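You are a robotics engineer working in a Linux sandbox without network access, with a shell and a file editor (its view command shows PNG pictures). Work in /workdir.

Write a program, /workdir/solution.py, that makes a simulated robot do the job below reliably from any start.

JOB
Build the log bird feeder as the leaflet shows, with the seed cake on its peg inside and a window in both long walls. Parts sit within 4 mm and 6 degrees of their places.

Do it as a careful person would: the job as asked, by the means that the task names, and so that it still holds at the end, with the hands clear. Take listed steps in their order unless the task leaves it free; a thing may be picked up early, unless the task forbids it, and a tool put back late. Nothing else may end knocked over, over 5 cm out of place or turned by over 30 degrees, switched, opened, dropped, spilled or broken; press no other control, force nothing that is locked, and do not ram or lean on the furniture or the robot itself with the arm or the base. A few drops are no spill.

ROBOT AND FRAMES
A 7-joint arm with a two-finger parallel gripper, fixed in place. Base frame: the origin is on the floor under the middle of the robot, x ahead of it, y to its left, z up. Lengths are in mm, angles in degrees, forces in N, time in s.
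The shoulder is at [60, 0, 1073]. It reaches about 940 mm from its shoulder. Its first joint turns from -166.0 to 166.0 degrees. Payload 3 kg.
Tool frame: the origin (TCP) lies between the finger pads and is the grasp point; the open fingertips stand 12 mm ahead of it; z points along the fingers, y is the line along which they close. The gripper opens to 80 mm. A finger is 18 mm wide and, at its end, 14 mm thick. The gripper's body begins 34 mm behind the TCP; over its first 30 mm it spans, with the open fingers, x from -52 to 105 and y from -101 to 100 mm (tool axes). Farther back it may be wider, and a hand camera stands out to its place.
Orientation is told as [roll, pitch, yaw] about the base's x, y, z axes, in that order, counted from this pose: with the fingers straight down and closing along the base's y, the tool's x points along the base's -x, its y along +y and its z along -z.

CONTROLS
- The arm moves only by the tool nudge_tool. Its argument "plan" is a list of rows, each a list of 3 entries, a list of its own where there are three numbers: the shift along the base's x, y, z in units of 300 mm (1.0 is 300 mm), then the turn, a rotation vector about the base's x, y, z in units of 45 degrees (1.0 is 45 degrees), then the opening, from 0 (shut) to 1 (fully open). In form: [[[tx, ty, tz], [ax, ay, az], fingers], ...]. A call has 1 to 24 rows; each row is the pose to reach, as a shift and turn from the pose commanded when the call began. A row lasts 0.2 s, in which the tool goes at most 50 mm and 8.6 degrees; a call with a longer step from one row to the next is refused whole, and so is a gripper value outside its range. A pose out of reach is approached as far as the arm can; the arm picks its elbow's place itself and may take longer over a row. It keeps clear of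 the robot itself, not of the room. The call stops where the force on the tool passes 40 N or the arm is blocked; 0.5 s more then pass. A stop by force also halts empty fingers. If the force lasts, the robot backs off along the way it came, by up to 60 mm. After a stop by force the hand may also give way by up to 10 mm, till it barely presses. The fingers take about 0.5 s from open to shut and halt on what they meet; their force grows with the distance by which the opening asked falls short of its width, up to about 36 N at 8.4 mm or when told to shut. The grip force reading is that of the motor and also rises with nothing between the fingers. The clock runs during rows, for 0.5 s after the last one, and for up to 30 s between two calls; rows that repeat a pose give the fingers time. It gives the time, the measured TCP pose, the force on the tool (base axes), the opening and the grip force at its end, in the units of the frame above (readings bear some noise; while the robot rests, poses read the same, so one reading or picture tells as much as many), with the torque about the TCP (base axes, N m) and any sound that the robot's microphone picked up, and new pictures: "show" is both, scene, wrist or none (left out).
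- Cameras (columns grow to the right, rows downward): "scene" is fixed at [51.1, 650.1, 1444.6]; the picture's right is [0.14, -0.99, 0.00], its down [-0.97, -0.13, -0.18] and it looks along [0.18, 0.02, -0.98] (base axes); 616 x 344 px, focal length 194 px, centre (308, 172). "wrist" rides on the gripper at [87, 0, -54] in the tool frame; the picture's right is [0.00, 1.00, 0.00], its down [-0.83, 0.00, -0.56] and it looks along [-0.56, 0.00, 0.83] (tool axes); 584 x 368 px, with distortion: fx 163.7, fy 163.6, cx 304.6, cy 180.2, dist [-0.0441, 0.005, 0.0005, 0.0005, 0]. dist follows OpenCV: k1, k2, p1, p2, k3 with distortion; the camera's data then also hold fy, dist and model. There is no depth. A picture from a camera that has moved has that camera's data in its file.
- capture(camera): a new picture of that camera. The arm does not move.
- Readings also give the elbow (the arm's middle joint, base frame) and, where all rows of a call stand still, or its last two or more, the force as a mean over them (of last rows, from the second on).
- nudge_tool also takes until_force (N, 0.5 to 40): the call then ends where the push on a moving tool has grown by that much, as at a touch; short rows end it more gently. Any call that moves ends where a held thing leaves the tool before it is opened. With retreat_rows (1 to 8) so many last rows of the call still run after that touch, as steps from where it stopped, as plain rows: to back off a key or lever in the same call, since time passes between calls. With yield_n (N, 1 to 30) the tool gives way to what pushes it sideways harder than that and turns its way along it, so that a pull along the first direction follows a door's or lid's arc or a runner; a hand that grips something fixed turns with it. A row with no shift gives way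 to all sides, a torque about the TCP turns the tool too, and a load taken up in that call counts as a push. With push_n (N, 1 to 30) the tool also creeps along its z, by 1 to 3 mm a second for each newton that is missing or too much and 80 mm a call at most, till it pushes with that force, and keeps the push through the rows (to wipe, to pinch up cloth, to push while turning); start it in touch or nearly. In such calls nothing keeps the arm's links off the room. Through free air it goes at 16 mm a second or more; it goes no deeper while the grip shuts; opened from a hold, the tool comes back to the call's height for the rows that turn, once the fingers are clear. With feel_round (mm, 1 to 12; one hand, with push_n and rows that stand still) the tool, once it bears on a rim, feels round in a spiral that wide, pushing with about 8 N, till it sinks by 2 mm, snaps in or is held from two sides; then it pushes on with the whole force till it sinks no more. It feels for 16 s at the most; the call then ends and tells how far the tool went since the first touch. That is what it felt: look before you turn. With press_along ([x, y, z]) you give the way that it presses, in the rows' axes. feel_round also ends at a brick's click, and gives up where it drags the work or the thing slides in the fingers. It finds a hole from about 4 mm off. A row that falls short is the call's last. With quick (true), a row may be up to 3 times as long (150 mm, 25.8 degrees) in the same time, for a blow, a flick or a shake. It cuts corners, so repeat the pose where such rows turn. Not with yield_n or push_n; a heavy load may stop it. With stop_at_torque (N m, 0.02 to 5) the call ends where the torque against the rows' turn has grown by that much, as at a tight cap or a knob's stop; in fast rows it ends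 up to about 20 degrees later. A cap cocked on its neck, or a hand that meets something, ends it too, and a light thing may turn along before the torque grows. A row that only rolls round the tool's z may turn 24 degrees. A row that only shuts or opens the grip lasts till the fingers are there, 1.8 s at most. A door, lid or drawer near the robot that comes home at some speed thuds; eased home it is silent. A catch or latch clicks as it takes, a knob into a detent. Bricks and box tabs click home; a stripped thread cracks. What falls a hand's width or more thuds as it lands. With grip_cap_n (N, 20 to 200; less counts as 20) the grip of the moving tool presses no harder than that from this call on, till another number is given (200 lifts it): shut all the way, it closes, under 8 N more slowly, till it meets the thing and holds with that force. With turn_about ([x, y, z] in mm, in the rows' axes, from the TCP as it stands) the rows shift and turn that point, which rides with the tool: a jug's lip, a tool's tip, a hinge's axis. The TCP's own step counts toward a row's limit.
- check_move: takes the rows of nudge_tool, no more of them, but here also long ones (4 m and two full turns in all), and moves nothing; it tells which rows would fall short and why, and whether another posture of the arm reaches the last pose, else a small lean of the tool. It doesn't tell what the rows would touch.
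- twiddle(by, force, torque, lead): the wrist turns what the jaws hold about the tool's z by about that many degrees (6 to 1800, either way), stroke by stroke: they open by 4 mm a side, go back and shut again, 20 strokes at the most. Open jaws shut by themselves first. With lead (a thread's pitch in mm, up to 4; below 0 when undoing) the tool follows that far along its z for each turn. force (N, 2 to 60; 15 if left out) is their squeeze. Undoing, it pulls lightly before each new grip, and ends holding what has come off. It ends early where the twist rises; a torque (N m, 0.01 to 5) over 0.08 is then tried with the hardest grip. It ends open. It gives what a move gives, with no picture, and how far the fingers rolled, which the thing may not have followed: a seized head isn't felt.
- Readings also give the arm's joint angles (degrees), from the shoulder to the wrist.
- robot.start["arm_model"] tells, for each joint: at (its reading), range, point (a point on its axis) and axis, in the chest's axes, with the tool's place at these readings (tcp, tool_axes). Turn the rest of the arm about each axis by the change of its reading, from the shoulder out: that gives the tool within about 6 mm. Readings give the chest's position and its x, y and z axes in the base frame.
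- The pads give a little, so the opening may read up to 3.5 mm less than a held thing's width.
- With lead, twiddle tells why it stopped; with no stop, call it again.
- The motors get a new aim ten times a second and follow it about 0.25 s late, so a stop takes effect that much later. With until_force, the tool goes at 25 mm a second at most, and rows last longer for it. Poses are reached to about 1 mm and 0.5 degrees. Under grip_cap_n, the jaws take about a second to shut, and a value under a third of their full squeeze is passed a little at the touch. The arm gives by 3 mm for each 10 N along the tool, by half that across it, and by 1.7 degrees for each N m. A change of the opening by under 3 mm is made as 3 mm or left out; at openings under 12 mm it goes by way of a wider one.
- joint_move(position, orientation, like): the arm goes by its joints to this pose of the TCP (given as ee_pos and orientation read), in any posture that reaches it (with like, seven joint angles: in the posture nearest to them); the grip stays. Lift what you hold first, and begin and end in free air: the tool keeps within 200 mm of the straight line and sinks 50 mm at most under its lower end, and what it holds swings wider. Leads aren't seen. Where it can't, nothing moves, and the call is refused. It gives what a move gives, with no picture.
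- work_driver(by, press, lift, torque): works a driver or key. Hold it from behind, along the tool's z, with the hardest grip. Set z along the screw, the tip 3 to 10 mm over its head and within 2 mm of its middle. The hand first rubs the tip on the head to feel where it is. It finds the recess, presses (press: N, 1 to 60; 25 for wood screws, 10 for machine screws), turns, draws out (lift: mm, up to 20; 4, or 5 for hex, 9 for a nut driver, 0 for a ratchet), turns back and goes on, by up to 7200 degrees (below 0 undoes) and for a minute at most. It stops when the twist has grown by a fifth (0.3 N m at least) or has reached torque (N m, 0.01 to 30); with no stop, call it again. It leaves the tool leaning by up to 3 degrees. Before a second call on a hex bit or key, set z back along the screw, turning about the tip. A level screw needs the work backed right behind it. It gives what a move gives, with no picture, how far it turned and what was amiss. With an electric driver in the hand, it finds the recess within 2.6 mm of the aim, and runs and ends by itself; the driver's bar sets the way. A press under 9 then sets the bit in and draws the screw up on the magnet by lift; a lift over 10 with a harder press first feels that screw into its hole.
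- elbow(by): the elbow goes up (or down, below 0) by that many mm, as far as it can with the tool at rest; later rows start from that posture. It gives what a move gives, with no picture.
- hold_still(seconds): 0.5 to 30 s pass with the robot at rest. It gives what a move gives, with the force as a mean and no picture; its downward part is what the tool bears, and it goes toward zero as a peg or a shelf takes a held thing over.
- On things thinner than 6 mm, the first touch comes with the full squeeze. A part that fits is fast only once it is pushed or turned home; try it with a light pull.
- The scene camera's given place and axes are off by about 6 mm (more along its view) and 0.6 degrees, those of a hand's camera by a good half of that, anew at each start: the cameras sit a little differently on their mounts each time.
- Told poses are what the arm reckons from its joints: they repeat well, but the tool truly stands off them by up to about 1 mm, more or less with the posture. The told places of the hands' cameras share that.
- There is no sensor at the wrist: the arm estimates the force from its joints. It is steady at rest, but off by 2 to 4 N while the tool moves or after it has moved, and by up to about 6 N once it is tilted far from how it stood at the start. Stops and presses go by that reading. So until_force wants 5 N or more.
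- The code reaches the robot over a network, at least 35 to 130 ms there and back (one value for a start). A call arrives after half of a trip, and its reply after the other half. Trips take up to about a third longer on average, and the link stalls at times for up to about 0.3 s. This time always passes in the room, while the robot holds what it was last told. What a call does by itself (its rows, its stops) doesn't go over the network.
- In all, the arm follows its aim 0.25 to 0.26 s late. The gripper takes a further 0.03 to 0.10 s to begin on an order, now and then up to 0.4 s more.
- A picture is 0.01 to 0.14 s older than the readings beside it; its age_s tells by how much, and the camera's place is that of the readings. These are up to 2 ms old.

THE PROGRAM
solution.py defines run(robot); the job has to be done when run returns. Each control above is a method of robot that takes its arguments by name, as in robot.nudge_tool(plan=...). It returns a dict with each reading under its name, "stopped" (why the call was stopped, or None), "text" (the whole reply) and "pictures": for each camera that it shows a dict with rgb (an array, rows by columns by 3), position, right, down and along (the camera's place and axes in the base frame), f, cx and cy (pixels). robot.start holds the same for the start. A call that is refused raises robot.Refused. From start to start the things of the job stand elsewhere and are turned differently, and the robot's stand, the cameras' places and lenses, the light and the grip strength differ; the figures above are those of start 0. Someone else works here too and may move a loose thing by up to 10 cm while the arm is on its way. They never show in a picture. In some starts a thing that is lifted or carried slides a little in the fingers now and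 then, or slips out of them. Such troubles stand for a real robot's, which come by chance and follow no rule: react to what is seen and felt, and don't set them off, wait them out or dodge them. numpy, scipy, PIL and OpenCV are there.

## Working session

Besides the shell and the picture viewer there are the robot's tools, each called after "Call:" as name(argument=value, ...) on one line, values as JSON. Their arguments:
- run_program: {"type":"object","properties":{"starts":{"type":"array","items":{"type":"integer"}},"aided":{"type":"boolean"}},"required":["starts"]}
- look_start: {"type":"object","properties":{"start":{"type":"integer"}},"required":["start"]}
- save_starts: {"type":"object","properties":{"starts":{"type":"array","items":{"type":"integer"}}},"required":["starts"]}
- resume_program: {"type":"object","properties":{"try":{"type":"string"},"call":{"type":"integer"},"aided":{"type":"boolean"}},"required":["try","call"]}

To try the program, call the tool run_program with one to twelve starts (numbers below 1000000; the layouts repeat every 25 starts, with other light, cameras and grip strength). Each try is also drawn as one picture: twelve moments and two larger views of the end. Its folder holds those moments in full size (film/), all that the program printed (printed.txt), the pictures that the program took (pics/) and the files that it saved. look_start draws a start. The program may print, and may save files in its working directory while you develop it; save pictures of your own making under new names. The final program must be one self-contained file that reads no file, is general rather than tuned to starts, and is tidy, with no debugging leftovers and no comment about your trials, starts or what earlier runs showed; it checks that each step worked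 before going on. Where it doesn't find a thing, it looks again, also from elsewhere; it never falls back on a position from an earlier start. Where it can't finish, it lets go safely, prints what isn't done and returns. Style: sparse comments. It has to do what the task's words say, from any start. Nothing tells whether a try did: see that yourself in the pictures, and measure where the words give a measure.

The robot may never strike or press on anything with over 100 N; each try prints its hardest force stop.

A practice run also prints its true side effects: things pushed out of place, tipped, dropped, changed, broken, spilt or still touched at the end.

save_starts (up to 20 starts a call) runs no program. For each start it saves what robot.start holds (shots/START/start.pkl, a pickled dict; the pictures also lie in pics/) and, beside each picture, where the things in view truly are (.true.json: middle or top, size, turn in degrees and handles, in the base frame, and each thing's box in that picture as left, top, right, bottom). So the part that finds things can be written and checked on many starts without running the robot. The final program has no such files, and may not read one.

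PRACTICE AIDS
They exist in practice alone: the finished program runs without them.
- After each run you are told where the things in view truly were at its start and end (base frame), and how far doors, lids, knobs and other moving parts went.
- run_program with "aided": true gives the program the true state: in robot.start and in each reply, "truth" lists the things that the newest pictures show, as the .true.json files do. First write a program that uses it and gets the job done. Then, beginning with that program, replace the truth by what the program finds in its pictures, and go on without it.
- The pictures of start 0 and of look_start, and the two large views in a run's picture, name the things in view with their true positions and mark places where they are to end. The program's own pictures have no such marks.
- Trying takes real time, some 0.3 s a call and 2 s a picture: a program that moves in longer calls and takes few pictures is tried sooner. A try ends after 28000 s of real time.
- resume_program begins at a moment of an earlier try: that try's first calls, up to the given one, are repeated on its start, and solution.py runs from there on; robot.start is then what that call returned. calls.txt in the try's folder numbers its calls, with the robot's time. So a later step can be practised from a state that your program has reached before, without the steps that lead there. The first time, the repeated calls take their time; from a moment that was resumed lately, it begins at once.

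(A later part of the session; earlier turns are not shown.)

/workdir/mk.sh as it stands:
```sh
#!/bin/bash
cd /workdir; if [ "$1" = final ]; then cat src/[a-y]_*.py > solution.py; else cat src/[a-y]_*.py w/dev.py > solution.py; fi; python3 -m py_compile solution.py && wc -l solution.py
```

```bash
cd /workdir && sed -n 280,540p src/e_build.py
```

```text
        if not self.gripped(grasp, 0.3 * abs(polar(goal)[5]) + 3 * part.propped):
            arm.grip(grasp.opening)
            return self.back_off(planned, part.middle)
        if part.kind == "cake":
            arm.opening = min(arm.opening, arm.width + 1)
            spin = turn(Z, heading(-grasp.tool[:, 0]))
            part.pose, grasp = part.pose @ spin, grasp._replace(tool=inv(spin) @ grasp.tool)
        self.carried, self.hold, self.origin = part, grasp, arm.pose
        self.held = turn(X, grasp.roll) @ inv(arm.pose) @ part.pose
        self.held[1, 3] -= apply(self.held, grasp.tool[:3, 3])[1]
        arm.rise(30, pace=12)
        return self.holding()

    def back_off(self, pose, around):
        """After a failed approach: notes the pose, gets clear and looks at what lies around."""
        self.scene.failed.append(pose)
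        self.arm.rise(50)
        self.search(around)
        return False

    def gripped(self, grasp, slack):
        if grasp.part.kind == "cake":
            return self.arm.width > SOFT_GRIP[-1] - 3 and self.arm.squeeze < 6
        return abs(self.arm.width - grasp.width + 0.7) < 2.5 + slack and self.arm.width > 3

    def holding(self):
        """Whether the part is still in the fingers; if not, it is looked for."""
        arm, part = self.arm, self.carried
        part.pose = arm.pose @ self.held
        if part.kind == "cake":
            if arm.squeeze > 0.8 or colour_share([part], [arm.look()], [], self.mat) > 0.6:
                return True
        elif self.gripped(self.hold, 6):
            return True
        self.carried = None
        self.scene.loose.remove(part)
        arm.rise(40)
        self.search(part.middle)
        return False

    def carry(self, pose, height):
        """Brings the held part to this height over a pose; False if it didn't get there."""
        arrived = self.travel(moved(pose @ inv(self.held), height * Z))
        if self.holding() and not arrived:
            self.scene.failed.append(pose @ inv(self.held))
            self.arm.rise(30)
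        return arrived and self.carried is not None

    def let_go(self, aside=0):
        arm, part = self.arm, self.carried
        part.pose, self.carried = arm.pose @ self.held, None
        arm.grip(self.hold.width + 4)
        clear = arm.aim @ shift(z=-30)
        arm.move(clear, moved(clear, 20 * Z + aside), pace=12)

    def set_aside(self, step):
        arm, part = self.arm, self.carried
        self.track_held(arm.look())
        spot = self.scene.free_spot(part, self.held, round(self.hold.width + 4), step)
        if spot is None:
            raise Stuck(f"there is no room to put the {part.kind} down")
        if not self.carry(spot.release, 20):
            return
        self.track_held(arm.look())
        arm.move(moved(spot.release @ inv(self.held), 8 * Z))
        arm.move(moved(spot.release @ inv(self.held), -4 * Z), pace=2, until_force=7)
        if self.holding():
            self.let_go()
            part.pose, part.propped = spot.pose, False
            self.expect(part)

    def expect(self, part):
        """Makes sure that a part lies where it was left, or else finds it."""
        if not self.still_there(part, self.arm.look()):
            self.scene.loose.remove(part)
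            self.search(part.middle)

    def insert(self, seat, depth, enough):
        """Lowers the held part till it is `enough` near its seat; where it catches, slides it in widening rings under a light push."""
        arm, spot = self.arm, (0, 0, 0)

        def at(height, x, y, yaw):
            return moved(seat @ shift(x, y) @ turn(Z, yaw), height * Z) @ inv(self.held)

        def height():
            return (inv(seat) @ arm.pose @ self.held)[2, 3] / seat[2, 2]

        for _ in range(4):
            arm.move(at(-2, *spot), pace=2, until_force=8)
            level = height()
            if level < enough:
                return True
            for radius in (0.7, 1.3, 1.9, 2.5)[:3 if level < 2.2 else 4]:
                wiggle = 1 if level < 0.7 * depth else 0.2 * radius
                ring = [(radius * np.cos(a), radius * np.sin(a), wiggle * np.sin(2 * a + 0.8))
                        for a in np.linspace(0, 2 * np.pi, int(6 + 4 * radius))]
                arm.run([at(level - 1.4, *point) for point in ring])
                if height() < level - 0.8:
                    spot = ring[-1]
                    break
            else:
                return False
        return False

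    def build_in(self, step, slot, variant):
        arm, scene, part, depth = self.arm, self.scene, self.carried, BUILD[self.carried.kind].depth
        seat = scene.floor.pose @ slot @ variant
        # A roof half hides the house from the camera, unless the hand stands back.
        back = -70 * seat[:3, 0] * np.sign(self.held[0, 0]) * (part.kind == "roof half")
        if not self.carry(moved(seat, back), depth + 14):
            return
        for enough in (1.2, 1.8, 2.4):
            view = arm.look()
            self.track_held(view)
            if not self.track_house(view):
                self.set_aside(step)
                return self.find_house()
            seat = self.slot_pose(step, slot, view) @ variant
            above = moved(seat @ inv(self.held), (depth + 14) * Z)
            arm.move(above, pace=15)
            arm.move(moved(above, -11 * Z), pace=6)
            if self.insert(seat, depth, enough):
                break
            arm.move(above, moved(above, back), pace=6)
            if not self.holding():
                return
        else:
            return scene.failed.append(seat @ inv(self.held))
        square = scene.floor.pose @ slot @ variant @ inv(self.held)
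        square[2, 3] = arm.pose[2, 3] + 0.3
        arm.move(square, pace=1.5)
        self.let_go(back)
        view = arm.look()
        self.track_house(view)
        part.step, part.slot = step, slot if part.kind == "roof half" else slot @ variant
        scene.loose.remove(part)
        scene.house.append(part)
        self.check_seat(part, view)
        if abs(arm.joints[2]) > 25:
            arm.straighten()

    def check_seat(self, part, view):
        """Measures how a part of the house sits; if it is out of its place, it counts as loose again."""
        scene, pose, trials = self.scene, self.slot_pose(part.step, part.slot, view), []
        for height, pitch, roll in ((0, 0, 0), (6, 0, 0), (3, 3, 0), (3, -3, 0), (2, 0, 12), (2, 0, -12)):
            trial = Part(part.kind, moved(pose, height * Z) @ turn(Y, pitch) @ turn(X, roll))
            fit([trial], [view], scene.others(part), (5, 3, 2, 1.5), (2, 2, 2, 1, 2, 1), pose[:3, :3])
            trial.score = evidence([trial], [view], scene.others(part), self.mat)
            trials.append(trial)
        best = max(trials, key=lambda p: p.score + 0.05 * (p is trials[0]))
        step, rotvec = gap(pose, best.pose)
        part.score = best.score
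        if best.score > FOUND and norm(best.skin - apply(pose, part.shape.skin)).max() < 3.6:
            part.pose = moved(pose, step * (1, 1, 0), rotvec * Z)
            return
        scene.house.remove(part)
        part.pose, part.propped = best.pose, True
        if best.score > FOUND + 0.1:
            scene.loose.append(part)
        else:
            self.search(part.middle)

    def supply(self, kind):
        """The loose parts for a step; a window log that lies otherwise counts as one of this kind, turned over."""
        parts = [p for p in self.scene.loose if piece(p.kind) == piece(kind)]
        for part, side in itertools.product(parts, (1, -1)):
            if part.doubtful:
                view = self.look_at(part.middle + side * 130 * part.pose[:3, 1] * (1, 1, 0), 130)
                tell_window(part, [view], self.scene.others(part), self.mat)
        others = sum(p.kind != kind and p.pose[2, 2] > 0.7 for p in parts + self.scene.house if piece(p.kind) == piece(kind))
        for part in parts:
            if part.kind != kind and (part.pose[2, 2] <= 0.7 or others > 2 and not any(p.kind == kind for p in parts)):
                part.kind, part.pose = kind, part.pose @ shift(z=24) @ turn(X, 180)
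        return [p for p in parts if p.kind == kind]

    def choose(self, step, slots):
        """The next grasp, and whether its part is to be built in rather than moved out of the way."""
        scene, kind = self.scene, STEPS[step][0]
        if not self.supply(kind):
            self.search(scene.floor.middle)
        parts = self.supply(kind)
        if not parts:
            raise Stuck(f"no {kind} was found")
        grasps = [scene.grasp(p, scene.others(p), slots) for p in parts]
        if all(g.tool is None for g in grasps):
            grasps = [scene.next_grasp(p, slots) for p in parts]
        grasp = min(grasps, key=lambda g: g.cost + norm(g.part.middle - scene.floor.middle) / 80 - 100 * g.part.propped)
        if grasp.tool is None:
            raise Stuck(f"the hand can't get at a {kind}")
        urgent = scene.endangered(step, grasp.part)
        rescue = scene.next_grasp(urgent) if urgent else None
        return (rescue, False) if rescue and rescue.tool is not None else (grasp, grasp.part.kind == kind)

    def do_step(self, step):
        wanted = False
        for _ in range(24):
            slots = self.scene.open_slots(step)
            if not slots:
                return
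            if not self.carried:
                grasp, wanted = self.choose(step, slots)
                if not self.pick(grasp):
                    continue
            seat = self.scene.seat_for(self.carried, self.held, slots) if wanted else None
            if seat:
                self.build_in(step, *seat)
            else:
                self.set_aside(step)
        raise Stuck(f"the {STEPS[step][0]} would not go in")

    def inspect(self):
        """Looks round the finished house; outer parts that have left their places count as loose again."""
        scene = self.scene
        for part in [p for p in scene.house if p.kind in ("perch", "roof half")]:
            view = self.look_at(part.middle + 0.6 * (part.middle - scene.floor.middle), 130 + part.middle[2] - scene.table)
            if self.track_house(view):
                self.check_seat(part, view)
            else:
                self.find_house()

    def unfinished(self):
        slots = [self.scene.open_slots(step) if self.scene else STEPS[step][1] for step in range(len(STEPS))]
        return [f"{len(left)} x {kind}" for (kind, _, _), left in zip(STEPS, slots) if left]

    def build(self):
        for _ in range(3):
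            for step in range(len(STEPS)):
                self.do_step(step)
            self.inspect()
            if not self.unfinished():
                return
        raise Stuck("parts keep leaving their places")

    def withdraw(self):
        """Takes the hand clear; a part that it still holds goes back to where it was picked up."""
        if self.carried:
            self.travel(moved(self.origin, 20 * Z))
            self.arm.move(moved(self.origin, -4 * Z), pace=2, until_force=7)
            self.let_go()
        self.arm.rise(max(OVERVIEW - self.arm.aim[2, 3], 0))


def run(robot):
    builder = Builder(robot)
    try:
        builder.survey()
        builder.build()
        print("The bird feeder is built.")
    except (Stuck, robot.Refused) as reason:
        print(f"Stopped: {reason}. Not built in: {', '.join(builder.unfinished()) or 'nothing'}.")
    finally:
        builder.withdraw()
```

```bash
cd /workdir && ./mk.sh && cat w/t9.py w/st.py w/sum.sh && cat w/dev.py
```

```text
1833 solution.py
from st import *
Part.doubtful=False
done=set()
for f in sorted(glob.glob('/workdir/runs/03[14]_*/cp_0.pkl'),reverse=True):
    s=int(f.split('start')[1].split('/')[0])%25
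    if s in done: continue
    done.add(s); sc=pickle.load(open(f,'rb'))['scene']; out=[]
    for p in sc.loose:
        r=norm(p.middle[:2]-SHOULDER[:2])
        if r>760 or r<330:
            step=turn_of(p.kind,0); g=sc.grasp(p,sc.house,STEPS[step][1])
            out.append('%s r%.0f c%.0f'%(p.kind[:7],r,g.cost)+(' x%.0f p%.0f'%(g.tool[0,3],np.degrees(np.arcsin(g.tool[0,2]))) if g.tool is not None else ''))
    print(s,'floor r%.0f'%norm(sc.floor.middle[:2]-SHOULDER[:2]),' | '.join(out))
print(sorted(set(range(25))-done))
from show import *
import types
_m=types.ModuleType('sol'); _m.__dict__.update(globals()); sys.modules['sol']=_m
def scene_at(run,i,step):
    folder=glob.glob(f'/workdir/runs/{run}*')[0]; rec=pickle.load(open(folder+'/rec.pkl','rb')); r=rec[i]
    sc=pickle.load(open(f'{folder}/cp_{step}.pkl','rb'))['scene']; old=sc.house
    sc.house=[Part(k,q) for k,q,w in r['parts'] if w=='house']; sc.loose=[Part(k,q) for k,q,w in r['parts'] if w!='house']
    for p,o in zip(sc.house,old): p.step,p.slot=o.step,o.slot
    for p in sc.house+sc.loose: p.pose[:3,:3]=Rotation.from_matrix(p.pose[:3,:3]).as_matrix()
    me=[p for p,(k,q,w) in zip(sc.loose,[x for x in r['parts'] if x[2]!='house']) if w=='me']
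    return sc,(me or [None])[0],r
def GD(t): return "at %s dir %s close %s" % (t[:3, 3].round(), t[:3, 2], t[:3, 1])
#!/bin/bash
# sum.sh RUN: the notable lines of each try
for d in /workdir/runs/$1_*; do echo "## $(basename $d) $(grep '=== STEP' $d/log.txt | tail -1 | cut -c1-40) rings $(grep -c ' ring ' $d/log.txt) | $(tail -1 $d/log.txt)"; grep -E 'STOP|FAILED|NOT SEATED|ASIDE|SEARCH|GONE|BACK OFF|SOUND|False|Error|SLID|DRAG|ROLL|CHECK|MOVED' $d/log.txt | grep -vE 'SLID cake|left the tool.* 4[5-8]\.[0-9]$' | sed 's/; the commanded pose is now the measured one//' | cut -c1-${W:-190} | head -${H:-14}; done


# ======== development harness (not part of the final program)
import sys, types, pickle, time, glob, os, traceback
np.set_printoptions(precision=2, suppress=True, linewidth=220)
_m = types.ModuleType("sol"); _m.__dict__.update(globals()); sys.modules["sol"] = _m
for _c in list(globals().values()):
    if isinstance(_c, type) and _c.__module__ == __name__: _c.__module__ = "sol"
_log = open("log.txt", "w"); _S = types.SimpleNamespace(calls=0, pics=0, t=0, b=None, rec=[], t0=time.time(), tag="", replies=[])
OPT = dict(w.split("=") for w in open("/workdir/dev.txt").read().split()); START = os.getcwd().split("start")[-1]
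def L(*a): print("%4d %4.0f %4.0f" % (_S.calls, _S.t, time.time() - _S.t0), *a, file=_log, flush=True)
def V6(a, b): d = inv(a) @ b; return np.concatenate(gap(np.eye(4), d))
def GD(t):
    r = Rotation.from_matrix((t @ DOWN)[:3, :3]).as_euler("xyz", degrees=True)
    return "at %s dir %s close %s" % (t[:3, 3].round(), t[:3, 2], t[:3, 1])
def strip(o): return {**o, "pictures": {c: {**p, "rgb": None} for c, p in o.get("pictures", {}).items()}}
class Proxy:
    def __init__(s, r): s.r = r; s.start = r.start; s.Refused = r.Refused
    def __getattr__(s, n):
        f = getattr(s.r, n)
        def g(**k):
            o = f(**k); _S.calls += 1; _S.t = o.get("t", _S.t)
            if n == "capture": _S.pics += 1
            if o.get("stopped") and "as much as was asked" not in o["stopped"]: L("STOP", o["stopped"], o["ee_pos"], o["wrist_force"], o["width"])
            for key in o:
                if "sound" in key or "hear" in key: L("SOUND", o[key])
            if n != "capture": _S.last = o
            _S.replies.append((n, k, strip(o)))
            return o
        return g
def _wrap(cls, name, before=None, after=None):
    f = getattr(cls, name)
    def g(s, *a, **k):
        c = before(s, *a, **k) if before else None
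        r = f(s, *a, **k)
        if after: after(s, c, r, *a, **k)
        return r
    setattr(cls, name, g)
def _rec(tag, b, view, part=None):
    _S.rec.append(dict(tag=tag, pic=view.n, tool=view.tool, width=view.w, mount=view.mount.copy(), mat=b.mat, table=b.scene.table,
                       parts=[(p.kind, p.pose.copy(), "me" if p is part else "house" if p in b.scene.house else "loose") for p in b.scene.others(None)]))
def _look(s, c, v): v.n, v.w = _S.pics, s.width
_wrap(Arm, "look", None, _look)
def _checkpoint(b, step):
    st = dict(scene=b.scene, mat=b.mat, arm={k: v for k, v in b.arm.__dict__.items() if k != "robot"}, step=step, calls=_S.calls, t=_S.t)
    pickle.dump(st, open(f"cp_{step}.pkl", "wb")); pickle.dump(_S.rec, open("rec.pkl", "wb")); L("=== STEP", step, STEPS[step][0] if step < len(STEPS) else "end")
exec(open("/workdir/w/hooks.py").read())
_run = run
def run(robot):
    robot = Proxy(robot); _S.t = robot.start["t"]
    try:
        if robot.start["t"] > 1:
            folder, step = open("/workdir/resume.txt").read().split()
            st = pickle.load(open(f"/workdir/runs/{folder}/cp_{step}.pkl", "rb"))
            def survey(b):
                b.scene, b.mat = st["scene"], st["mat"]; b.arm.__dict__.update(st["arm"]); _S.calls = st["calls"]
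            Builder.survey = survey
            do = Builder.do_step
            Builder.do_step = lambda b, k: None if k < st["step"] else do(b, k)
        elif "skip" in OPT:
            st = pickle.load(open(sorted(f for r in OPT["skip"].split(",") for f in glob.glob(f"/workdir/runs/{r}_start{START}/cp_0.pkl"))[-1], "rb"))
            def survey(b):
                b.scene, b.mat, b.arm.mount = st["scene"], st["mat"], st["arm"]["mount"]
                b.swing(450, heading(b.scene.floor.middle - SHOULDER)); b.arm.straighten(); b.arm.look()
            Builder.survey = survey
        Part.propped = Part.doubtful = False
        if "until" in OPT:
            do2 = Builder.do_step
            Builder.do_step = lambda b, k: None if k > int(OPT["until"]) else do2(b, k)
        if "exp" in OPT: exec(open("/workdir/w/" + OPT["exp"]).read(), globals())
        _run(robot)
    except Exception:
        L(traceback.format_exc()); raise
    finally:
        pickle.dump((strip(robot.start), _S.replies), open("replies.pkl", "wb")); pickle.dump(_S.rec, open("rec.pkl", "wb")); L("END pics", _S.pics)
        print("real %.0f s, %d pictures" % (time.time() - _S.t0, _S.pics))
```

Call:
run_program(starts=[300,301,303,306,310,313,317,318,320,322,324,307])

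```text
start 300: the program ran to its end; ended at 626 s after 370 calls; force stops 0; side effects: none; picture: runs/037_start300/film.png
truly, at the start (base frame, mm): feeder floor middle [406.0, 503.0, 758.0], turned -131.0 degrees; seed cake middle [406.0, 289.0, 752.0], turned -23.0 degrees; short log middle [-73.0, 679.0, 752.0], turned -158.0 degrees; short log middle [3.0, 605.0, 752.0], turned -137.0 degrees; window log middle [73.0, 826.0, 752.0], turned 77.0 degrees; window log middle [143.0, 739.0, 752.0], turned 43.0 degrees; short log middle [58.0, 553.0, 752.0], turned 76.0 degrees; short log middle [217.0, 349.0, 752.0], turned -69.0 degrees; window log middle [175.0, 691.0, 752.0], turned 50.0 degrees; window log middle [222.0, 680.0, 752.0], turned 45.0 degrees; short log middle [126.0, 504.0, 752.0], turned 52.0 degrees; short log middle [146.0, 456.0, 752.0], turned 47.0 degrees; gable middle [253.0, 642.0, 764.0], turned -135.0 degrees; roof half middle [552.0, 381.0, 750.0], turned -38.0 degrees; gable middle [297.0, 624.0, 764.0], turned 46.0 degrees; roof half middle [725.0, 306.0, 750.0], turned -110.0 degrees
truly, at the end (base frame, mm): feeder floor middle [405.0, 505.0, 758.0], turned -131.0 degrees; gable middle [449.0, 467.0, 842.0], turned -131.0 degrees; roof half middle [457.0, 542.0, 854.0], turned 49.0 degrees; gable middle [383.0, 524.0, 842.0], turned 49.0 degrees; roof half middle [375.0, 449.0, 854.0], turned -131.0 degrees; ridge beam middle [416.0, 495.0, 866.0], turned -41.0 degrees; perch middle [350.0, 553.0, 773.0], turned -131.0 degrees; leaflet middle [532.0, 723.0, 873.0], turned -37.0 degrees
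The bird feeder is built.
real 1429 s, 96 pictures

start 301: the program ran to its end; ended at 798 s after 536 calls; force stops 0; side effects: none; picture: runs/037_start301/film.png
truly, at the start (base frame, mm): 
truly, at the end (base frame, mm): feeder floor middle [616.0, -91.0, 758.0], turned 10.0 degrees; short log middle [556.0, -85.0, 817.0], turned 100.0 degrees; short log middle [556.0, -86.0, 768.0], turned 100.0 degrees; window log middle [606.0, -32.0, 780.0], turned 10.0 degrees; short log middle [671.0, -65.0, 817.0], turned -80.0 degrees; short log middle [557.0, -86.0, 793.0], turned 100.0 degrees; window log middle [606.0, -32.0, 805.0], turned 10.0 degrees; short log middle [671.0, -66.0, 793.0], turned 100.0 degrees; short log middle [671.0, -66.0, 768.0], turned -80.0 degrees; gable middle [606.0, -31.0, 842.0], turned 10.0 degrees; roof half middle [674.0, -64.0, 854.0], turned 10.0 degrees; gable middle [621.0, -118.0, 842.0], turned 10.0 degrees; roof half middle [552.0, -86.0, 854.0], turned -171.0 degrees; ridge beam middle [613.0, -75.0, 866.0], turned -80.0 degrees; leaflet middle [906.0, -39.0, 873.0], turned -92.0 degrees
The bird feeder is built.
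real 1810 s, 140 pictures

start 303: the program ran to its end; ended at 590 s after 378 calls; force stops 0; side effects: none; picture: runs/037_start303/film.png
truly, at the start (base frame, mm): feeder floor middle [530.0, 122.0, 758.0], turned 90.0 degrees; seed cake middle [664.0, -88.0, 752.0], turned -11.0 degrees; short log middle [215.0, 404.0, 752.0], turned 51.0 degrees; short log middle [216.0, 333.0, 752.0], turned 48.0 degrees; window log middle [381.0, 658.0, 752.0], turned 68.0 degrees; window log middle [413.0, 543.0, 752.0], turned 62.0 degrees; short log middle [129.0, 424.0, 752.0], turned 30.0 degrees; short log middle [282.0, 268.0, 752.0], turned 18.0 degrees; window log middle [404.0, 429.0, 752.0], turned 51.0 degrees; window log middle [434.0, 397.0, 752.0], turned 45.0 degrees; short log middle [345.0, 215.0, 752.0], turned 48.0 degrees; short log middle [378.0, 195.0, 752.0], turned 45.0 degrees; gable middle [471.0, 384.0, 764.0], turned 43.0 degrees; roof half middle [748.0, 32.0, 750.0], turned -34.0 degrees; gable middle [671.0, 277.0, 764.0], turned -42.0 degrees; roof half middle [945.0, -9.0, 750.0], turned -50.0 degrees
truly, at the end (base frame, mm): feeder floor middle [531.0, 123.0, 758.0], turned 90.0 degrees; short log middle [516.0, 181.0, 768.0], turned 0.0 degrees; window log middle [472.0, 122.0, 780.0], turned -89.0 degrees; short log middle [517.0, 64.0, 793.0], turned 0.0 degrees; short log middle [516.0, 65.0, 768.0], turned 0.0 degrees; gable middle [560.0, 123.0, 842.0], turned 90.0 degrees; roof half middle [517.0, 60.0, 854.0], turned -90.0 degrees; gable middle [472.0, 122.0, 842.0], turned -90.0 degrees; roof half middle [516.0, 184.0, 854.0], turned 90.0 degrees; ridge beam middle [517.0, 122.0, 866.0],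 turned 0.0 degrees; leaflet middle [737.0, 472.0, 873.0], turned -38.0 degrees
The bird feeder is built.
real 1406 s, 92 pictures

start 306: the program ran to its end; ended at 619 s after 386 calls; force stops 0; side effects: none; picture: runs/037_start306/film.png
truly, at the start (base frame, mm): 
truly, at the end (base frame, mm): feeder floor middle [315.0, 325.0, 758.0], turned -132.0 degrees; gable middle [360.0, 285.0, 842.0], turned 49.0 degrees; roof half middle [368.0, 361.0, 854.0], turned 49.0 degrees; gable middle [294.0, 343.0, 842.0], turned 48.0 degrees; roof half middle [285.0, 269.0, 854.0], turned -132.0 degrees; ridge beam middle [327.0, 314.0, 866.0], turned -41.0 degrees; perch middle [261.0, 374.0, 773.0], turned -131.0 degrees
The bird feeder is built.
real 1642 s, 93 pictures

start 310: the program ran to its end; ended at 624 s after 387 calls; force stops 0; side effects: none; picture: runs/037_start310/film.png
truly, at the start (base frame, mm): 
truly, at the end (base frame, mm): feeder floor middle [473.0, 358.0, 758.0], turned -18.0 degrees; gable middle [464.0, 330.0, 842.0], turned 162.0 degrees; roof half middle [420.0, 392.0, 854.0], turned 161.0 degrees; gable middle [492.0, 413.0, 842.0], turned 162.0 degrees; roof half middle [537.0, 352.0, 854.0], turned -18.0 degrees; ridge beam middle [479.0, 372.0, 866.0], turned -109.0 degrees; leaflet middle [675.0, 515.0, 873.0], turned -46.0 degrees
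The bird feeder is built.
real 1449 s, 93 pictures

start 313: the program ran to its end; ended at 620 s after 382 calls; force stops 0; side effects: none; picture: runs/037_start313/film.png
truly, at the start (base frame, mm): feeder floor middle [547.0, 390.0, 758.0], turned 135.0 degrees; seed cake middle [482.0, 245.0, 752.0], turned -165.0 degrees; short log middle [28.0, 625.0, 752.0], turned 36.0 degrees; short log middle [79.0, 530.0, 752.0], turned 17.0 degrees; window log middle [201.0, 772.0, 752.0], turned -154.0 degrees; window log middle [223.0, 664.0, 752.0], turned 27.0 degrees; short log middle [347.0, 193.0, 752.0], turned -23.0 degrees; short log middle [200.0, 438.0, 752.0], turned 34.0 degrees; window log middle [226.0, 559.0, 752.0], turned 46.0 degrees; window log middle [311.0, 572.0, 752.0], turned 56.0 degrees; short log middle [247.0, 408.0, 752.0], turned 49.0 degrees; short log middle [272.0, 371.0, 752.0], turned 45.0 degrees; gable middle [378.0, 523.0, 764.0], turned 62.0 degrees; roof half middle [679.0, 277.0, 750.0], turned -43.0 degrees; gable middle [360.0, 382.0, 764.0], turned 50.0 degrees; roof half middle [773.0, 152.0, 750.0], turned 150.0 degrees
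truly, at the end (base frame, mm): gable middle [568.0, 413.0, 842.0], turned 135.0 degrees; roof half middle [579.0, 338.0, 854.0], turned -45.0 degrees; gable middle [505.0, 351.0, 842.0], turned 135.0 degrees; roof half middle [492.0, 425.0, 854.0], turned 134.0 degrees; ridge beam middle [536.0, 382.0, 866.0], turned -136.0 degrees; leaflet middle [626.0, 645.0, 873.0], turned -41.0 degrees
The bird feeder is built.
real 1466 s, 92 pictures

start 317: the program ran to its end; ended at 641 s after 382 calls; force stops 0; side effects: none; picture: runs/037_start317/film.png
truly, at the start (base frame, mm): 
truly, at the end (base frame, mm): feeder floor middle [450.0, 438.0, 758.0], turned -43.0 degrees; gable middle [431.0, 415.0, 842.0], turned 137.0 degrees; roof half middle [506.0, 406.0, 854.0], turned -43.0 degrees; gable middle [491.0, 480.0, 842.0], turned 137.0 degrees; roof half middle [415.0, 489.0, 854.0], turned 137.0 degrees; ridge beam middle [461.0, 448.0, 866.0], turned -133.0 degrees; leaflet middle [680.0, 603.0, 873.0], turned -42.0 degrees
The bird feeder is built.
real 1634 s, 94 pictures

start 318: the program ran to its end; ended at 569 s after 362 calls; force stops 0; side effects: none; picture: runs/037_start318/film.png
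truly, at the start (base frame, mm): 
truly, at the end (base frame, mm): feeder floor middle [424.0, 527.0, 758.0], turned 153.0 degrees; gable middle [398.0, 476.0, 842.0], turned 153.0 degrees; roof half middle [473.0, 487.0, 854.0], turned -27.0 degrees; gable middle [438.0, 554.0, 842.0], turned 153.0 degrees; roof half middle [364.0, 544.0, 854.0], turned 152.0 degrees; ridge beam middle [418.0, 515.0, 866.0], turned -118.0 degrees; leaflet middle [559.0, 735.0, 873.0], turned -45.0 degrees
The bird feeder is built.
real 1431 s, 90 pictures

start 320: the program ran to its end; ended at 544 s after 340 calls; force stops 0; side effects: none; picture: runs/037_start320/film.png
truly, at the start (base frame, mm): feeder floor middle [475.0, 324.0, 758.0], turned 79.0 degrees; seed cake middle [551.0, 144.0, 752.0], turned -57.0 degrees; short log middle [37.0, 468.0, 752.0], turned -45.0 degrees; short log middle [112.0, 561.0, 752.0], turned 58.0 degrees; window log middle [287.0, 766.0, 752.0], turned -54.0 degrees; window log middle [172.0, 684.0, 752.0], turned -57.0 degrees; short log middle [162.0, 482.0, 752.0], turned 45.0 degrees; short log middle [206.0, 439.0, 752.0], turned 48.0 degrees; window log middle [269.0, 615.0, 752.0], turned 40.0 degrees; window log middle [301.0, 584.0, 752.0], turned 44.0 degrees; short log middle [235.0, 408.0, 752.0], turned 45.0 degrees; short log middle [303.0, 252.0, 752.0], turned -33.0 degrees; gable middle [353.0, 539.0, 764.0], turned 44.0 degrees; roof half middle [681.0, 225.0, 750.0], turned 135.0 degrees; gable middle [335.0, 435.0, 764.0], turned 55.0 degrees; roof half middle [814.0, 147.0, 750.0], turned -25.0 degrees
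truly, at the end (base frame, mm): gable middle [417.0, 335.0, 842.0], turned 79.0 degrees; roof half middle [448.0, 266.0, 854.0], turned -101.0 degrees; gable middle [504.0, 319.0, 842.0], turned 79.0 degrees; roof half middle [473.0, 387.0, 854.0], turned 78.0 degrees; ridge beam middle [460.0, 327.0, 866.0], turned -11.0 degrees; leaflet middle [691.0, 558.0, 873.0], turned -58.0 degrees
The bird feeder is built.
real 1264 s, 84 pictures

start 322: the program ran to its end; ended at 662 s after 388 calls; force stops 0; side effects: none; picture: runs/037_start322/film.png
truly, at the start (base frame, mm): feeder floor middle [594.0, 148.0, 758.0], turned -148.0 degrees; seed cake middle [688.0, -36.0, 752.0], turned 112.0 degrees; short log middle [244.0, 430.0, 752.0], turned 43.0 degrees; short log middle [210.0, 476.0, 752.0], turned -153.0 degrees; window log middle [382.0, 648.0, 752.0], turned 57.0 degrees; window log middle [264.0, 396.0, 752.0], turned 46.0 degrees; short log middle [258.0, 305.0, 752.0], turned 43.0 degrees; short log middle [313.0, 254.0, 752.0], turned 29.0 degrees; window log middle [384.0, 442.0, 752.0], turned 33.0 degrees; window log middle [440.0, 399.0, 752.0], turned 46.0 degrees; short log middle [393.0, 192.0, 752.0], turned 17.0 degrees; short log middle [450.0, 53.0, 752.0], turned 106.0 degrees; gable middle [473.0, 358.0, 764.0], turned 44.0 degrees; roof half middle [787.0, 32.0, 750.0], turned 56.0 degrees; gable middle [509.0, 318.0, 764.0], turned 40.0 degrees; roof half middle [918.0, -72.0, 750.0], turned 140.0 degrees
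truly, at the end (base frame, mm): feeder floor middle [593.0, 150.0, 758.0], turned -149.0 degrees; window log middle [624.0, 100.0, 780.0], turned -148.0 degrees; gable middle [576.0, 175.0, 842.0], turned 32.0 degrees; roof half middle [652.0, 170.0, 854.0], turned 32.0 degrees; gable middle [623.0, 100.0, 842.0], turned 32.0 degrees; roof half middle [547.0, 105.0, 854.0], turned -148.0 degrees; ridge beam middle [599.0, 138.0, 866.0], turned -58.0 degrees; leaflet middle [682.0, 443.0, 873.0], turned -47.0 degrees
The bird feeder is built.
real 1742 s, 99 pictures

start 324: the program ran to its end; ended at 220 s after 131 calls; force stops 0; side effects: none; picture: runs/037_start324/film.png
truly, at the start (base frame, mm): feeder floor middle [470.0, 343.0, 758.0], turned -45.0 degrees; seed cake middle [645.0, 102.0, 752.0], turned 120.0 degrees; short log middle [88.0, 564.0, 752.0], turned 44.0 degrees; short log middle [147.0, 486.0, 752.0], turned -109.0 degrees; window log middle [311.0, 824.0, 752.0], turned 113.0 degrees; window log middle [250.0, 656.0, 752.0], turned 30.0 degrees; short log middle [151.0, 719.0, 752.0], turned 33.0 degrees; short log middle [187.0, 394.0, 752.0], turned 20.0 degrees; window log middle [307.0, 625.0, 752.0], turned 46.0 degrees; window log middle [335.0, 599.0, 752.0], turned 45.0 degrees; short log middle [302.0, 274.0, 752.0], turned -96.0 degrees; short log middle [251.0, 361.0, 752.0], turned 45.0 degrees; gable middle [431.0, 539.0, 764.0], turned -151.0 degrees; roof half middle [668.0, 279.0, 750.0], turned -39.0 degrees; gable middle [570.0, 462.0, 764.0], turned 120.0 degrees; roof half middle [825.0, 181.0, 750.0], turned 167.0 degrees
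truly, at the end (base frame, mm): feeder floor middle [470.0, 343.0, 758.0], turned -45.0 degrees; short log middle [88.0, 564.0, 752.0], turned 44.0 degrees; window log middle [395.0, 784.0, 749.0], turned 120.0 degrees; short log middle [151.0, 719.0, 752.0], turned 33.0 degrees; window log middle [307.0, 625.0, 752.0], turned 46.0 degrees; window log middle [335.0, 599.0, 752.0], turned 45.0 degrees; gable middle [431.0, 539.0, 764.0], turned -151.0 degrees; roof half middle [668.0, 279.0, 750.0], turned -39.0 degrees; gable middle [570.0, 462.0, 764.0], turned 120.0 degrees; roof half middle [825.0, 181.0, 750.0], turned 167.0 degrees; ridge beam middle [555.0, 49.0, 760.0], turned -23.0 degrees; leaflet middle [669.0, 619.0, 873.0], turned -46.0 degrees; gold spire middle [120.0, 841.0, 765.0], turned -45.0 degrees; fan hub middle [56.0, 778.0, 756.0], turned -45.0 degrees
Stopped: the hand can't get at a notch-up log. Not built in: 1 x notch-up log, 2 x short log, 2 x notch-down log, 2 x short log, 1 x perch, 2 x gable, 1 x ridge, 2 x roof half.
real 583 s, 40 pictures

start 307: the program ran to its end; ended at 679 s after 403 calls; force stops 0; side effects: none; picture: runs/037_start307/film.png
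truly, at the start (base frame, mm): 
truly, at the end (base frame, mm): feeder floor middle [384.0, 469.0, 758.0], turned -37.0 degrees; gable middle [419.0, 516.0, 842.0], turned 143.0 degrees; roof half middle [344.0, 518.0, 854.0], turned 143.0 degrees; gable middle [367.0, 445.0, 842.0], turned 143.0 degrees; roof half middle [442.0, 443.0, 854.0], turned -37.0 degrees; ridge beam middle [394.0, 481.0, 866.0], turned 53.0 degrees; perch middle [340.0, 411.0, 773.0], turned 143.0 degrees; leaflet middle [604.0, 664.0, 873.0], turned -47.0 degrees
The bird feeder is built.
real 1823 s, 91 pictures
```

```bash
cd /workdir/w && H=12 W=170 ./sum.sh 037
```

```text
## 037_start300  363  616 1411 === STEP 10 end rings 6 |  370  626 1429 END pics 96
  53   98  294   SEARCH [('notch-up log', 1)] [407.05 501.64 757.64]
  75  157  456    spotted 7 (2000, 0.15, (0, 25)) [('gable', array([253., 640., 765.]), 0.59, array([-0.,  0.,  1.]), False)]
  77  178  477    spotted 1 (260, 0.55, (0,)) [('gable', array([254., 641., 765.]), 0.64, array([0., 0., 1.]), False)]
  77  178  477   SEARCHED [('gable', array([254., 641., 765.]), 0.64, array([0., 0., 1.]), False)] missing []
 187  347  832 STOP stopped in row 6: the held thing left the tool [154.0, 574.5, 839.0] [0.8, -2.5, -1.5] 0.0
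 187  347  832   TRAVEL FAILED [667.    53.63 820.79  85.76   0.2   -0.4 ] [581.3   80.65 839.    12.25   0.4   -0.1 ] [79.9, 26.2, 0.8, 120.0, -1.0, 34.2, -11.4] []
 188  348  833   SEARCH [('short log', 1)] [154.47 573.2  831.19]
 190  349  836    spotted 1 (260, 0.55, (0,)) [('short log', array([ 97., 561., 752.]), 0.6, array([0., 0., 1.]), False)]
 190  349  836   SEARCHED [('short log', array([ 97., 561., 752.]), 0.6, array([0., 0., 1.]), False)] missing []
 339  572 1296   SLID roof half 0.48 [ 0.17 -0.18 -5.    0.09 -0.02  0.12]
## 037_start301  528  786 1792 === STEP 10 end rings 4 |  535  798 1810 END pics 140
  61  115  349   SEARCH [('notch-up log', 2)] [615.08 -89.6  758.22]
  64  131  373    spotted 1 (260, 0.55, (0,)) [('gable', array([633., 116., 766.]), 0.7, array([0., 0., 1.]), False), ('notch-down log', array([655., 163., 753.]), 0.7, a
  64  131  373   SEARCHED [('gable', array([633., 116., 766.]), 0.7, array([0., 0., 1.]), False), ('notch-down log', array([655., 163., 753.]), 0.7, array([-0.,  0.,  1.]
  74  155  415   SEARCH [('cake', 1)] [ 496.58 -322.65  782.42]
  76  156  419    spotted 1 (260, 0.55, (0,)) [('cake', array([ 498., -320.,  753.]), 0.72, array([ 0., -0.,  1.]), False)]
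  76  156  419   SEARCHED [('cake', array([ 498., -320.,  753.]), 0.72, array([ 0., -0.,  1.]), False)] missing []
  76  156  419   PICK FAILED 79.9
 254  422  975   SET ASIDE
 268  438 1003   SET ASIDE
 271  439 1009   SLID perch 0.37 [-0.05  0.1   0.02  0.23  0.12  0.01]
 282  452 1031   SET ASIDE
 283  452 1033   SLID perch 0.40 [ 0.11 -0.73  0.03  0.13  0.37  0.08]
## 037_start303  371  579 1385 === STEP 10 end rings 7 |  378  590 1406 END pics 92
 199  331  843   SET ASIDE
 268  428 1039   INSERT FAILED
 345  542 1295   SET ASIDE
## 037_start306  379  607 1622 === STEP 10 end rings 12 |  386  619 1642 END pics 93
 115  198  559   SLID notch-up log 0.59 [-1.31 -0.02 -1.38  0.06  3.04 -0.2 ]
 183  299  850   INSERT FAILED
 199  319  904 STOP stopped in row 4: the held thing left the tool [269.5, 682.6, 841.0] [0.1, 0.5, 1.6] 0.0
 199  319  904   TRAVEL FAILED [389.69  56.46 835.68  -7.95  -0.1   -0.1 ] [713.55  72.97 840.95 -29.37  -0.2    0.1 ] [79.9, 45.4, -8.7, 86.1, 8.1, 48.9, 24.9] []
 200  320  905   SEARCH [('notch-up log', 1)] [288.33 700.7  831.27]
 202  321  910    spotted 1 (260, 0.55, (0,)) [('notch-up log', array([296., 649., 750.]), 0.66, array([ 0.,  1., -0.]), False)]
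 202  321  910   SEARCHED [('notch-up log', array([296., 649., 750.]), 0.66, array([ 0.,  1., -0.]), False)] missing []
 209  336  935   SET ASIDE
 224  361  984   SET ASIDE
## 037_start307  396  670 1807 === STEP 10 end rings 23 |  403  679 1823 END pics 91
 180  306  807 STOP stopped in row 5: the held thing left the tool [230.4, 705.4, 842.8] [0.1, -0.6, 0.7] 0.0
 180  306  807   TRAVEL FAILED [629.66  52.76 837.26  90.36  -0.2   -0.4 ] [726.53  76.43 842.4  -23.53  -0.2   -0.1 ] [69.1, 47.5, 9.5, 82.1, -9.2, 51.1, 28.4] []
 181  307  808   SEARCH [('notch-up log', 1)] [246.74 728.01 831.8 ]
 183  308  813    spotted 1 (260, 0.55, (0,)) [('notch-down log', array([219., 745., 753.]), 0.63, array([-0.,  0.,  1.]), False)]
 183  308  813   SEARCHED [('notch-down log', array([219., 745., 753.]), 0.63, array([-0.,  0.,  1.]), False)] missing []
 212  351  920   SLID notch-down log 0.45 [ 1.77 -0.08 -5.13  0.08 -6.83  0.07]
 314  518 1320   SLID ridge 0.59 [-5.58 -0.07  0.64  0.06 -0.4  -0.51]
 321  535 1395   INSERT FAILED
 330  554 1485   INSERT FAILED
 339  573 1576   INSERT FAILED
 342  581 1600   SLID ridge 0.45 [ 4.61 -0.32 -0.49 -0.39  0.52  0.12]
 358  609 1659   SET ASIDE
## 037_start310  380  615 1434 === STEP 10 end rings 13 |  387  624 1449 END pics 93
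 158  269  699   INSERT FAILED
 167  286  757   INSERT FAILED
 182  305  792 STOP stopped in row 3: the held thing left the tool [100.8, 505.3, 789.9] [0.0, -1.3, 0.0] 0.0
 183  306  793   SEARCH [('short log', 1)] [101.64 503.98 781.84]
 185  308  798    spotted 1 (260, 0.55, (0,)) [('short log', array([101., 504., 752.]), 0.72, array([-0.,  0.,  1.]), False)]
 185  308  798   SEARCHED [('short log', array([101., 504., 752.]), 0.72, array([-0.,  0.,  1.]), False)] missing []
 185  308  798   PICK FAILED 79.4
 200  337  856   INSERT FAILED
 232  381  929 STOP stopped in row 3: the held thing left the tool [297.9, 604.7, 790.3] [-2.0, -1.7, 2.4] 0.0
 233  382  930   SEARCH [('notch-up log', 1)] [280.37 583.34 782.08]
 235  383  934    spotted 1 (260, 0.55, (0,)) [('notch-down log', array([282., 583., 752.]), 0.74, array([-0.,  0.,  1.]), False)]
 235  383  934   SEARCHED [('notch-down log', array([282., 583., 752.]), 0.74, array([-0.,  0.,  1.]), False)] missing []
## 037_start313  375  610 1450 === STEP 10 end rings 7 |  382  620 1466 END pics 92
 148  256  677 STOP stopped in row 3: the held thing left the tool [247.2, 407.3, 789.1] [-1.2, -0.2, -0.4] 0.0
 149  257  678   SEARCH [('short log', 1)] [248.03 407.18 781.97]
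 151  258  686    spotted 1 (260, 0.55, (0,)) [('short log', array([266., 391., 749.]), 0.83, array([0., 1., 0.]), False)]
 151  258  686   SEARCHED [('short log', array([266., 391., 749.]), 0.83, array([0., 1., 0.]), False)] missing []
 151  258  686   PICK FAILED 80.0
 235  388  937   SET ASIDE
 251  416  988   SET ASIDE
 336  551 1299   INSERT FAILED
## 037_start317  374  627 1611 === STEP 10 end rings 8 |  382  640 1634 END pics 94
  62  124  375   there False short log 0.74 [ 0. -0.  0.  0.  0. -0.]
  62  124  375   GONE [('short log', array([271.23, 400.3 , 752.16]))]
  62  124  375   SEARCH [('short log', 1)] [271.23 400.3  752.16]
  64  126  383    spotted 1 (260, 0.55, (0,)) [('short log', array([195., 346., 749.]), 0.79, array([-0.,  1.,  0.]), False)]
  64  126  383   SEARCHED [('short log', array([195., 346., 749.]), 0.79, array([-0.,  1.,  0.]), False)] missing []
  64  126  383   PICK FAILED 79.9
 235  395 1059   SET ASIDE
 251  423 1104   SET ASIDE
## 037_start318  355  560 1412 === STEP 10 end rings 4 |  362  569 1431 END pics 90
  53  108  320   there False short log 0.67 [ 0.  0.  0. -0. -0. -0.]
  53  108  320   GONE [('short log', array([180.29, 448.65, 752.06]))]
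  53  108  320   SEARCH [('short log', 1)] [180.29 448.65 752.06]
  55  111  330    spotted 1 (260, 0.55, (0,)) [('short log', array([189., 505., 749.]), 0.64, array([ 0.,  1., -0.]), False)]
  55  111  330   SEARCHED [('short log', array([189., 505., 749.]), 0.64, array([ 0.,  1., -0.]), False)] missing []
  55  111  330   PICK FAILED 79.9
 194  307  844   SLID notch-down log 0.40 [-0.3   0.18 -0.01  0.07 -0.11 -0.02]
 223  353  943   SET ASIDE
 238  377  986   SET ASIDE
## 037_start320  332  531 1244 === STEP 10 end rings 1 |  340  544 1264 END pics 84
  82  149  423   there False short log 0.64 [0. 0. 0. 0. 0. 0.]
  82  149  423   SEARCH [('short log', 1)] [302.78 252.69 751.75]
  84  152  430    spotted 1 (260, 0.55, (0,)) [('short log', array([355., 192., 752.]), 0.72, array([0., 0., 1.]), False)]
  84  152  430   SEARCHED [('short log', array([355., 192., 752.]), 0.72, array([0., 0., 1.]), False)] missing []
  84  152  430   PICK FAILED 79.7
## 037_start322  380  649 1721 === STEP 10 end rings 10 |  388  662 1742 END pics 99
  57  100  319   SEARCH [('notch-up log', 1)] [594.33 148.57 757.31]
  82  183  559    spotted 1 (260, 0.55, (0,)) [('gable', array([473., 358., 765.]), 0.72, array([ 0., -0.,  1.]), False)]
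  82  183  559   SEARCHED [('gable', array([473., 358., 765.]), 0.72, array([ 0., -0.,  1.]), False)] missing []
 209  389 1052   SLID notch-down log 0.48 [ 0.52  0.31 -1.06  0.09 -2.6   0.09]
 224  410 1094   SLID notch-down log 0.37 [-0.15  0.16  1.31 -0.03 -0.07 -0.16]
 269  475 1233   SET ASIDE
 291  507 1323   INSERT FAILED
 327  558 1486   SLID gable 0.38 [-0.03  0.37 -0.69  0.22  1.   -0.02]
 373  636 1685   SLID roof half 0.59 [ 0.77  1.55  0.91  2.62 -0.13  0.54]
## 037_start324  103  176  485 === STEP 2 notch-up log rings 0 |  131  220  583 END pics 40
 127  215  572 STOP stopped in row 6: the held thing left the tool [401.0, 681.8, 832.3] [-0.9, 1.1, -0.5] 0.0
 127  215  572   TRAVEL FAILED [510.31  35.5  813.36  99.42 -10.    -0.  ] [761.51  63.35 832.16  54.55  -9.9  -11.6 ] [59.7, 48.8, 4.3, 85.8, -3.5, 30.3, -52.0] []
 128  216  574   SEARCH [('notch-up log', 1)] [387.73 714.37 820.4 ]
 130  218  579    spotted 1 (260, 0.55, (0,)) [('notch-up log', array([396., 783., 750.]), 0.77, array([-0.,  1.,  0.]), False)]
 130  218  579   SEARCHED [('notch-up log', array([396., 783., 750.]), 0.77, array([-0.,  1.,  0.]), False)] missing []
```

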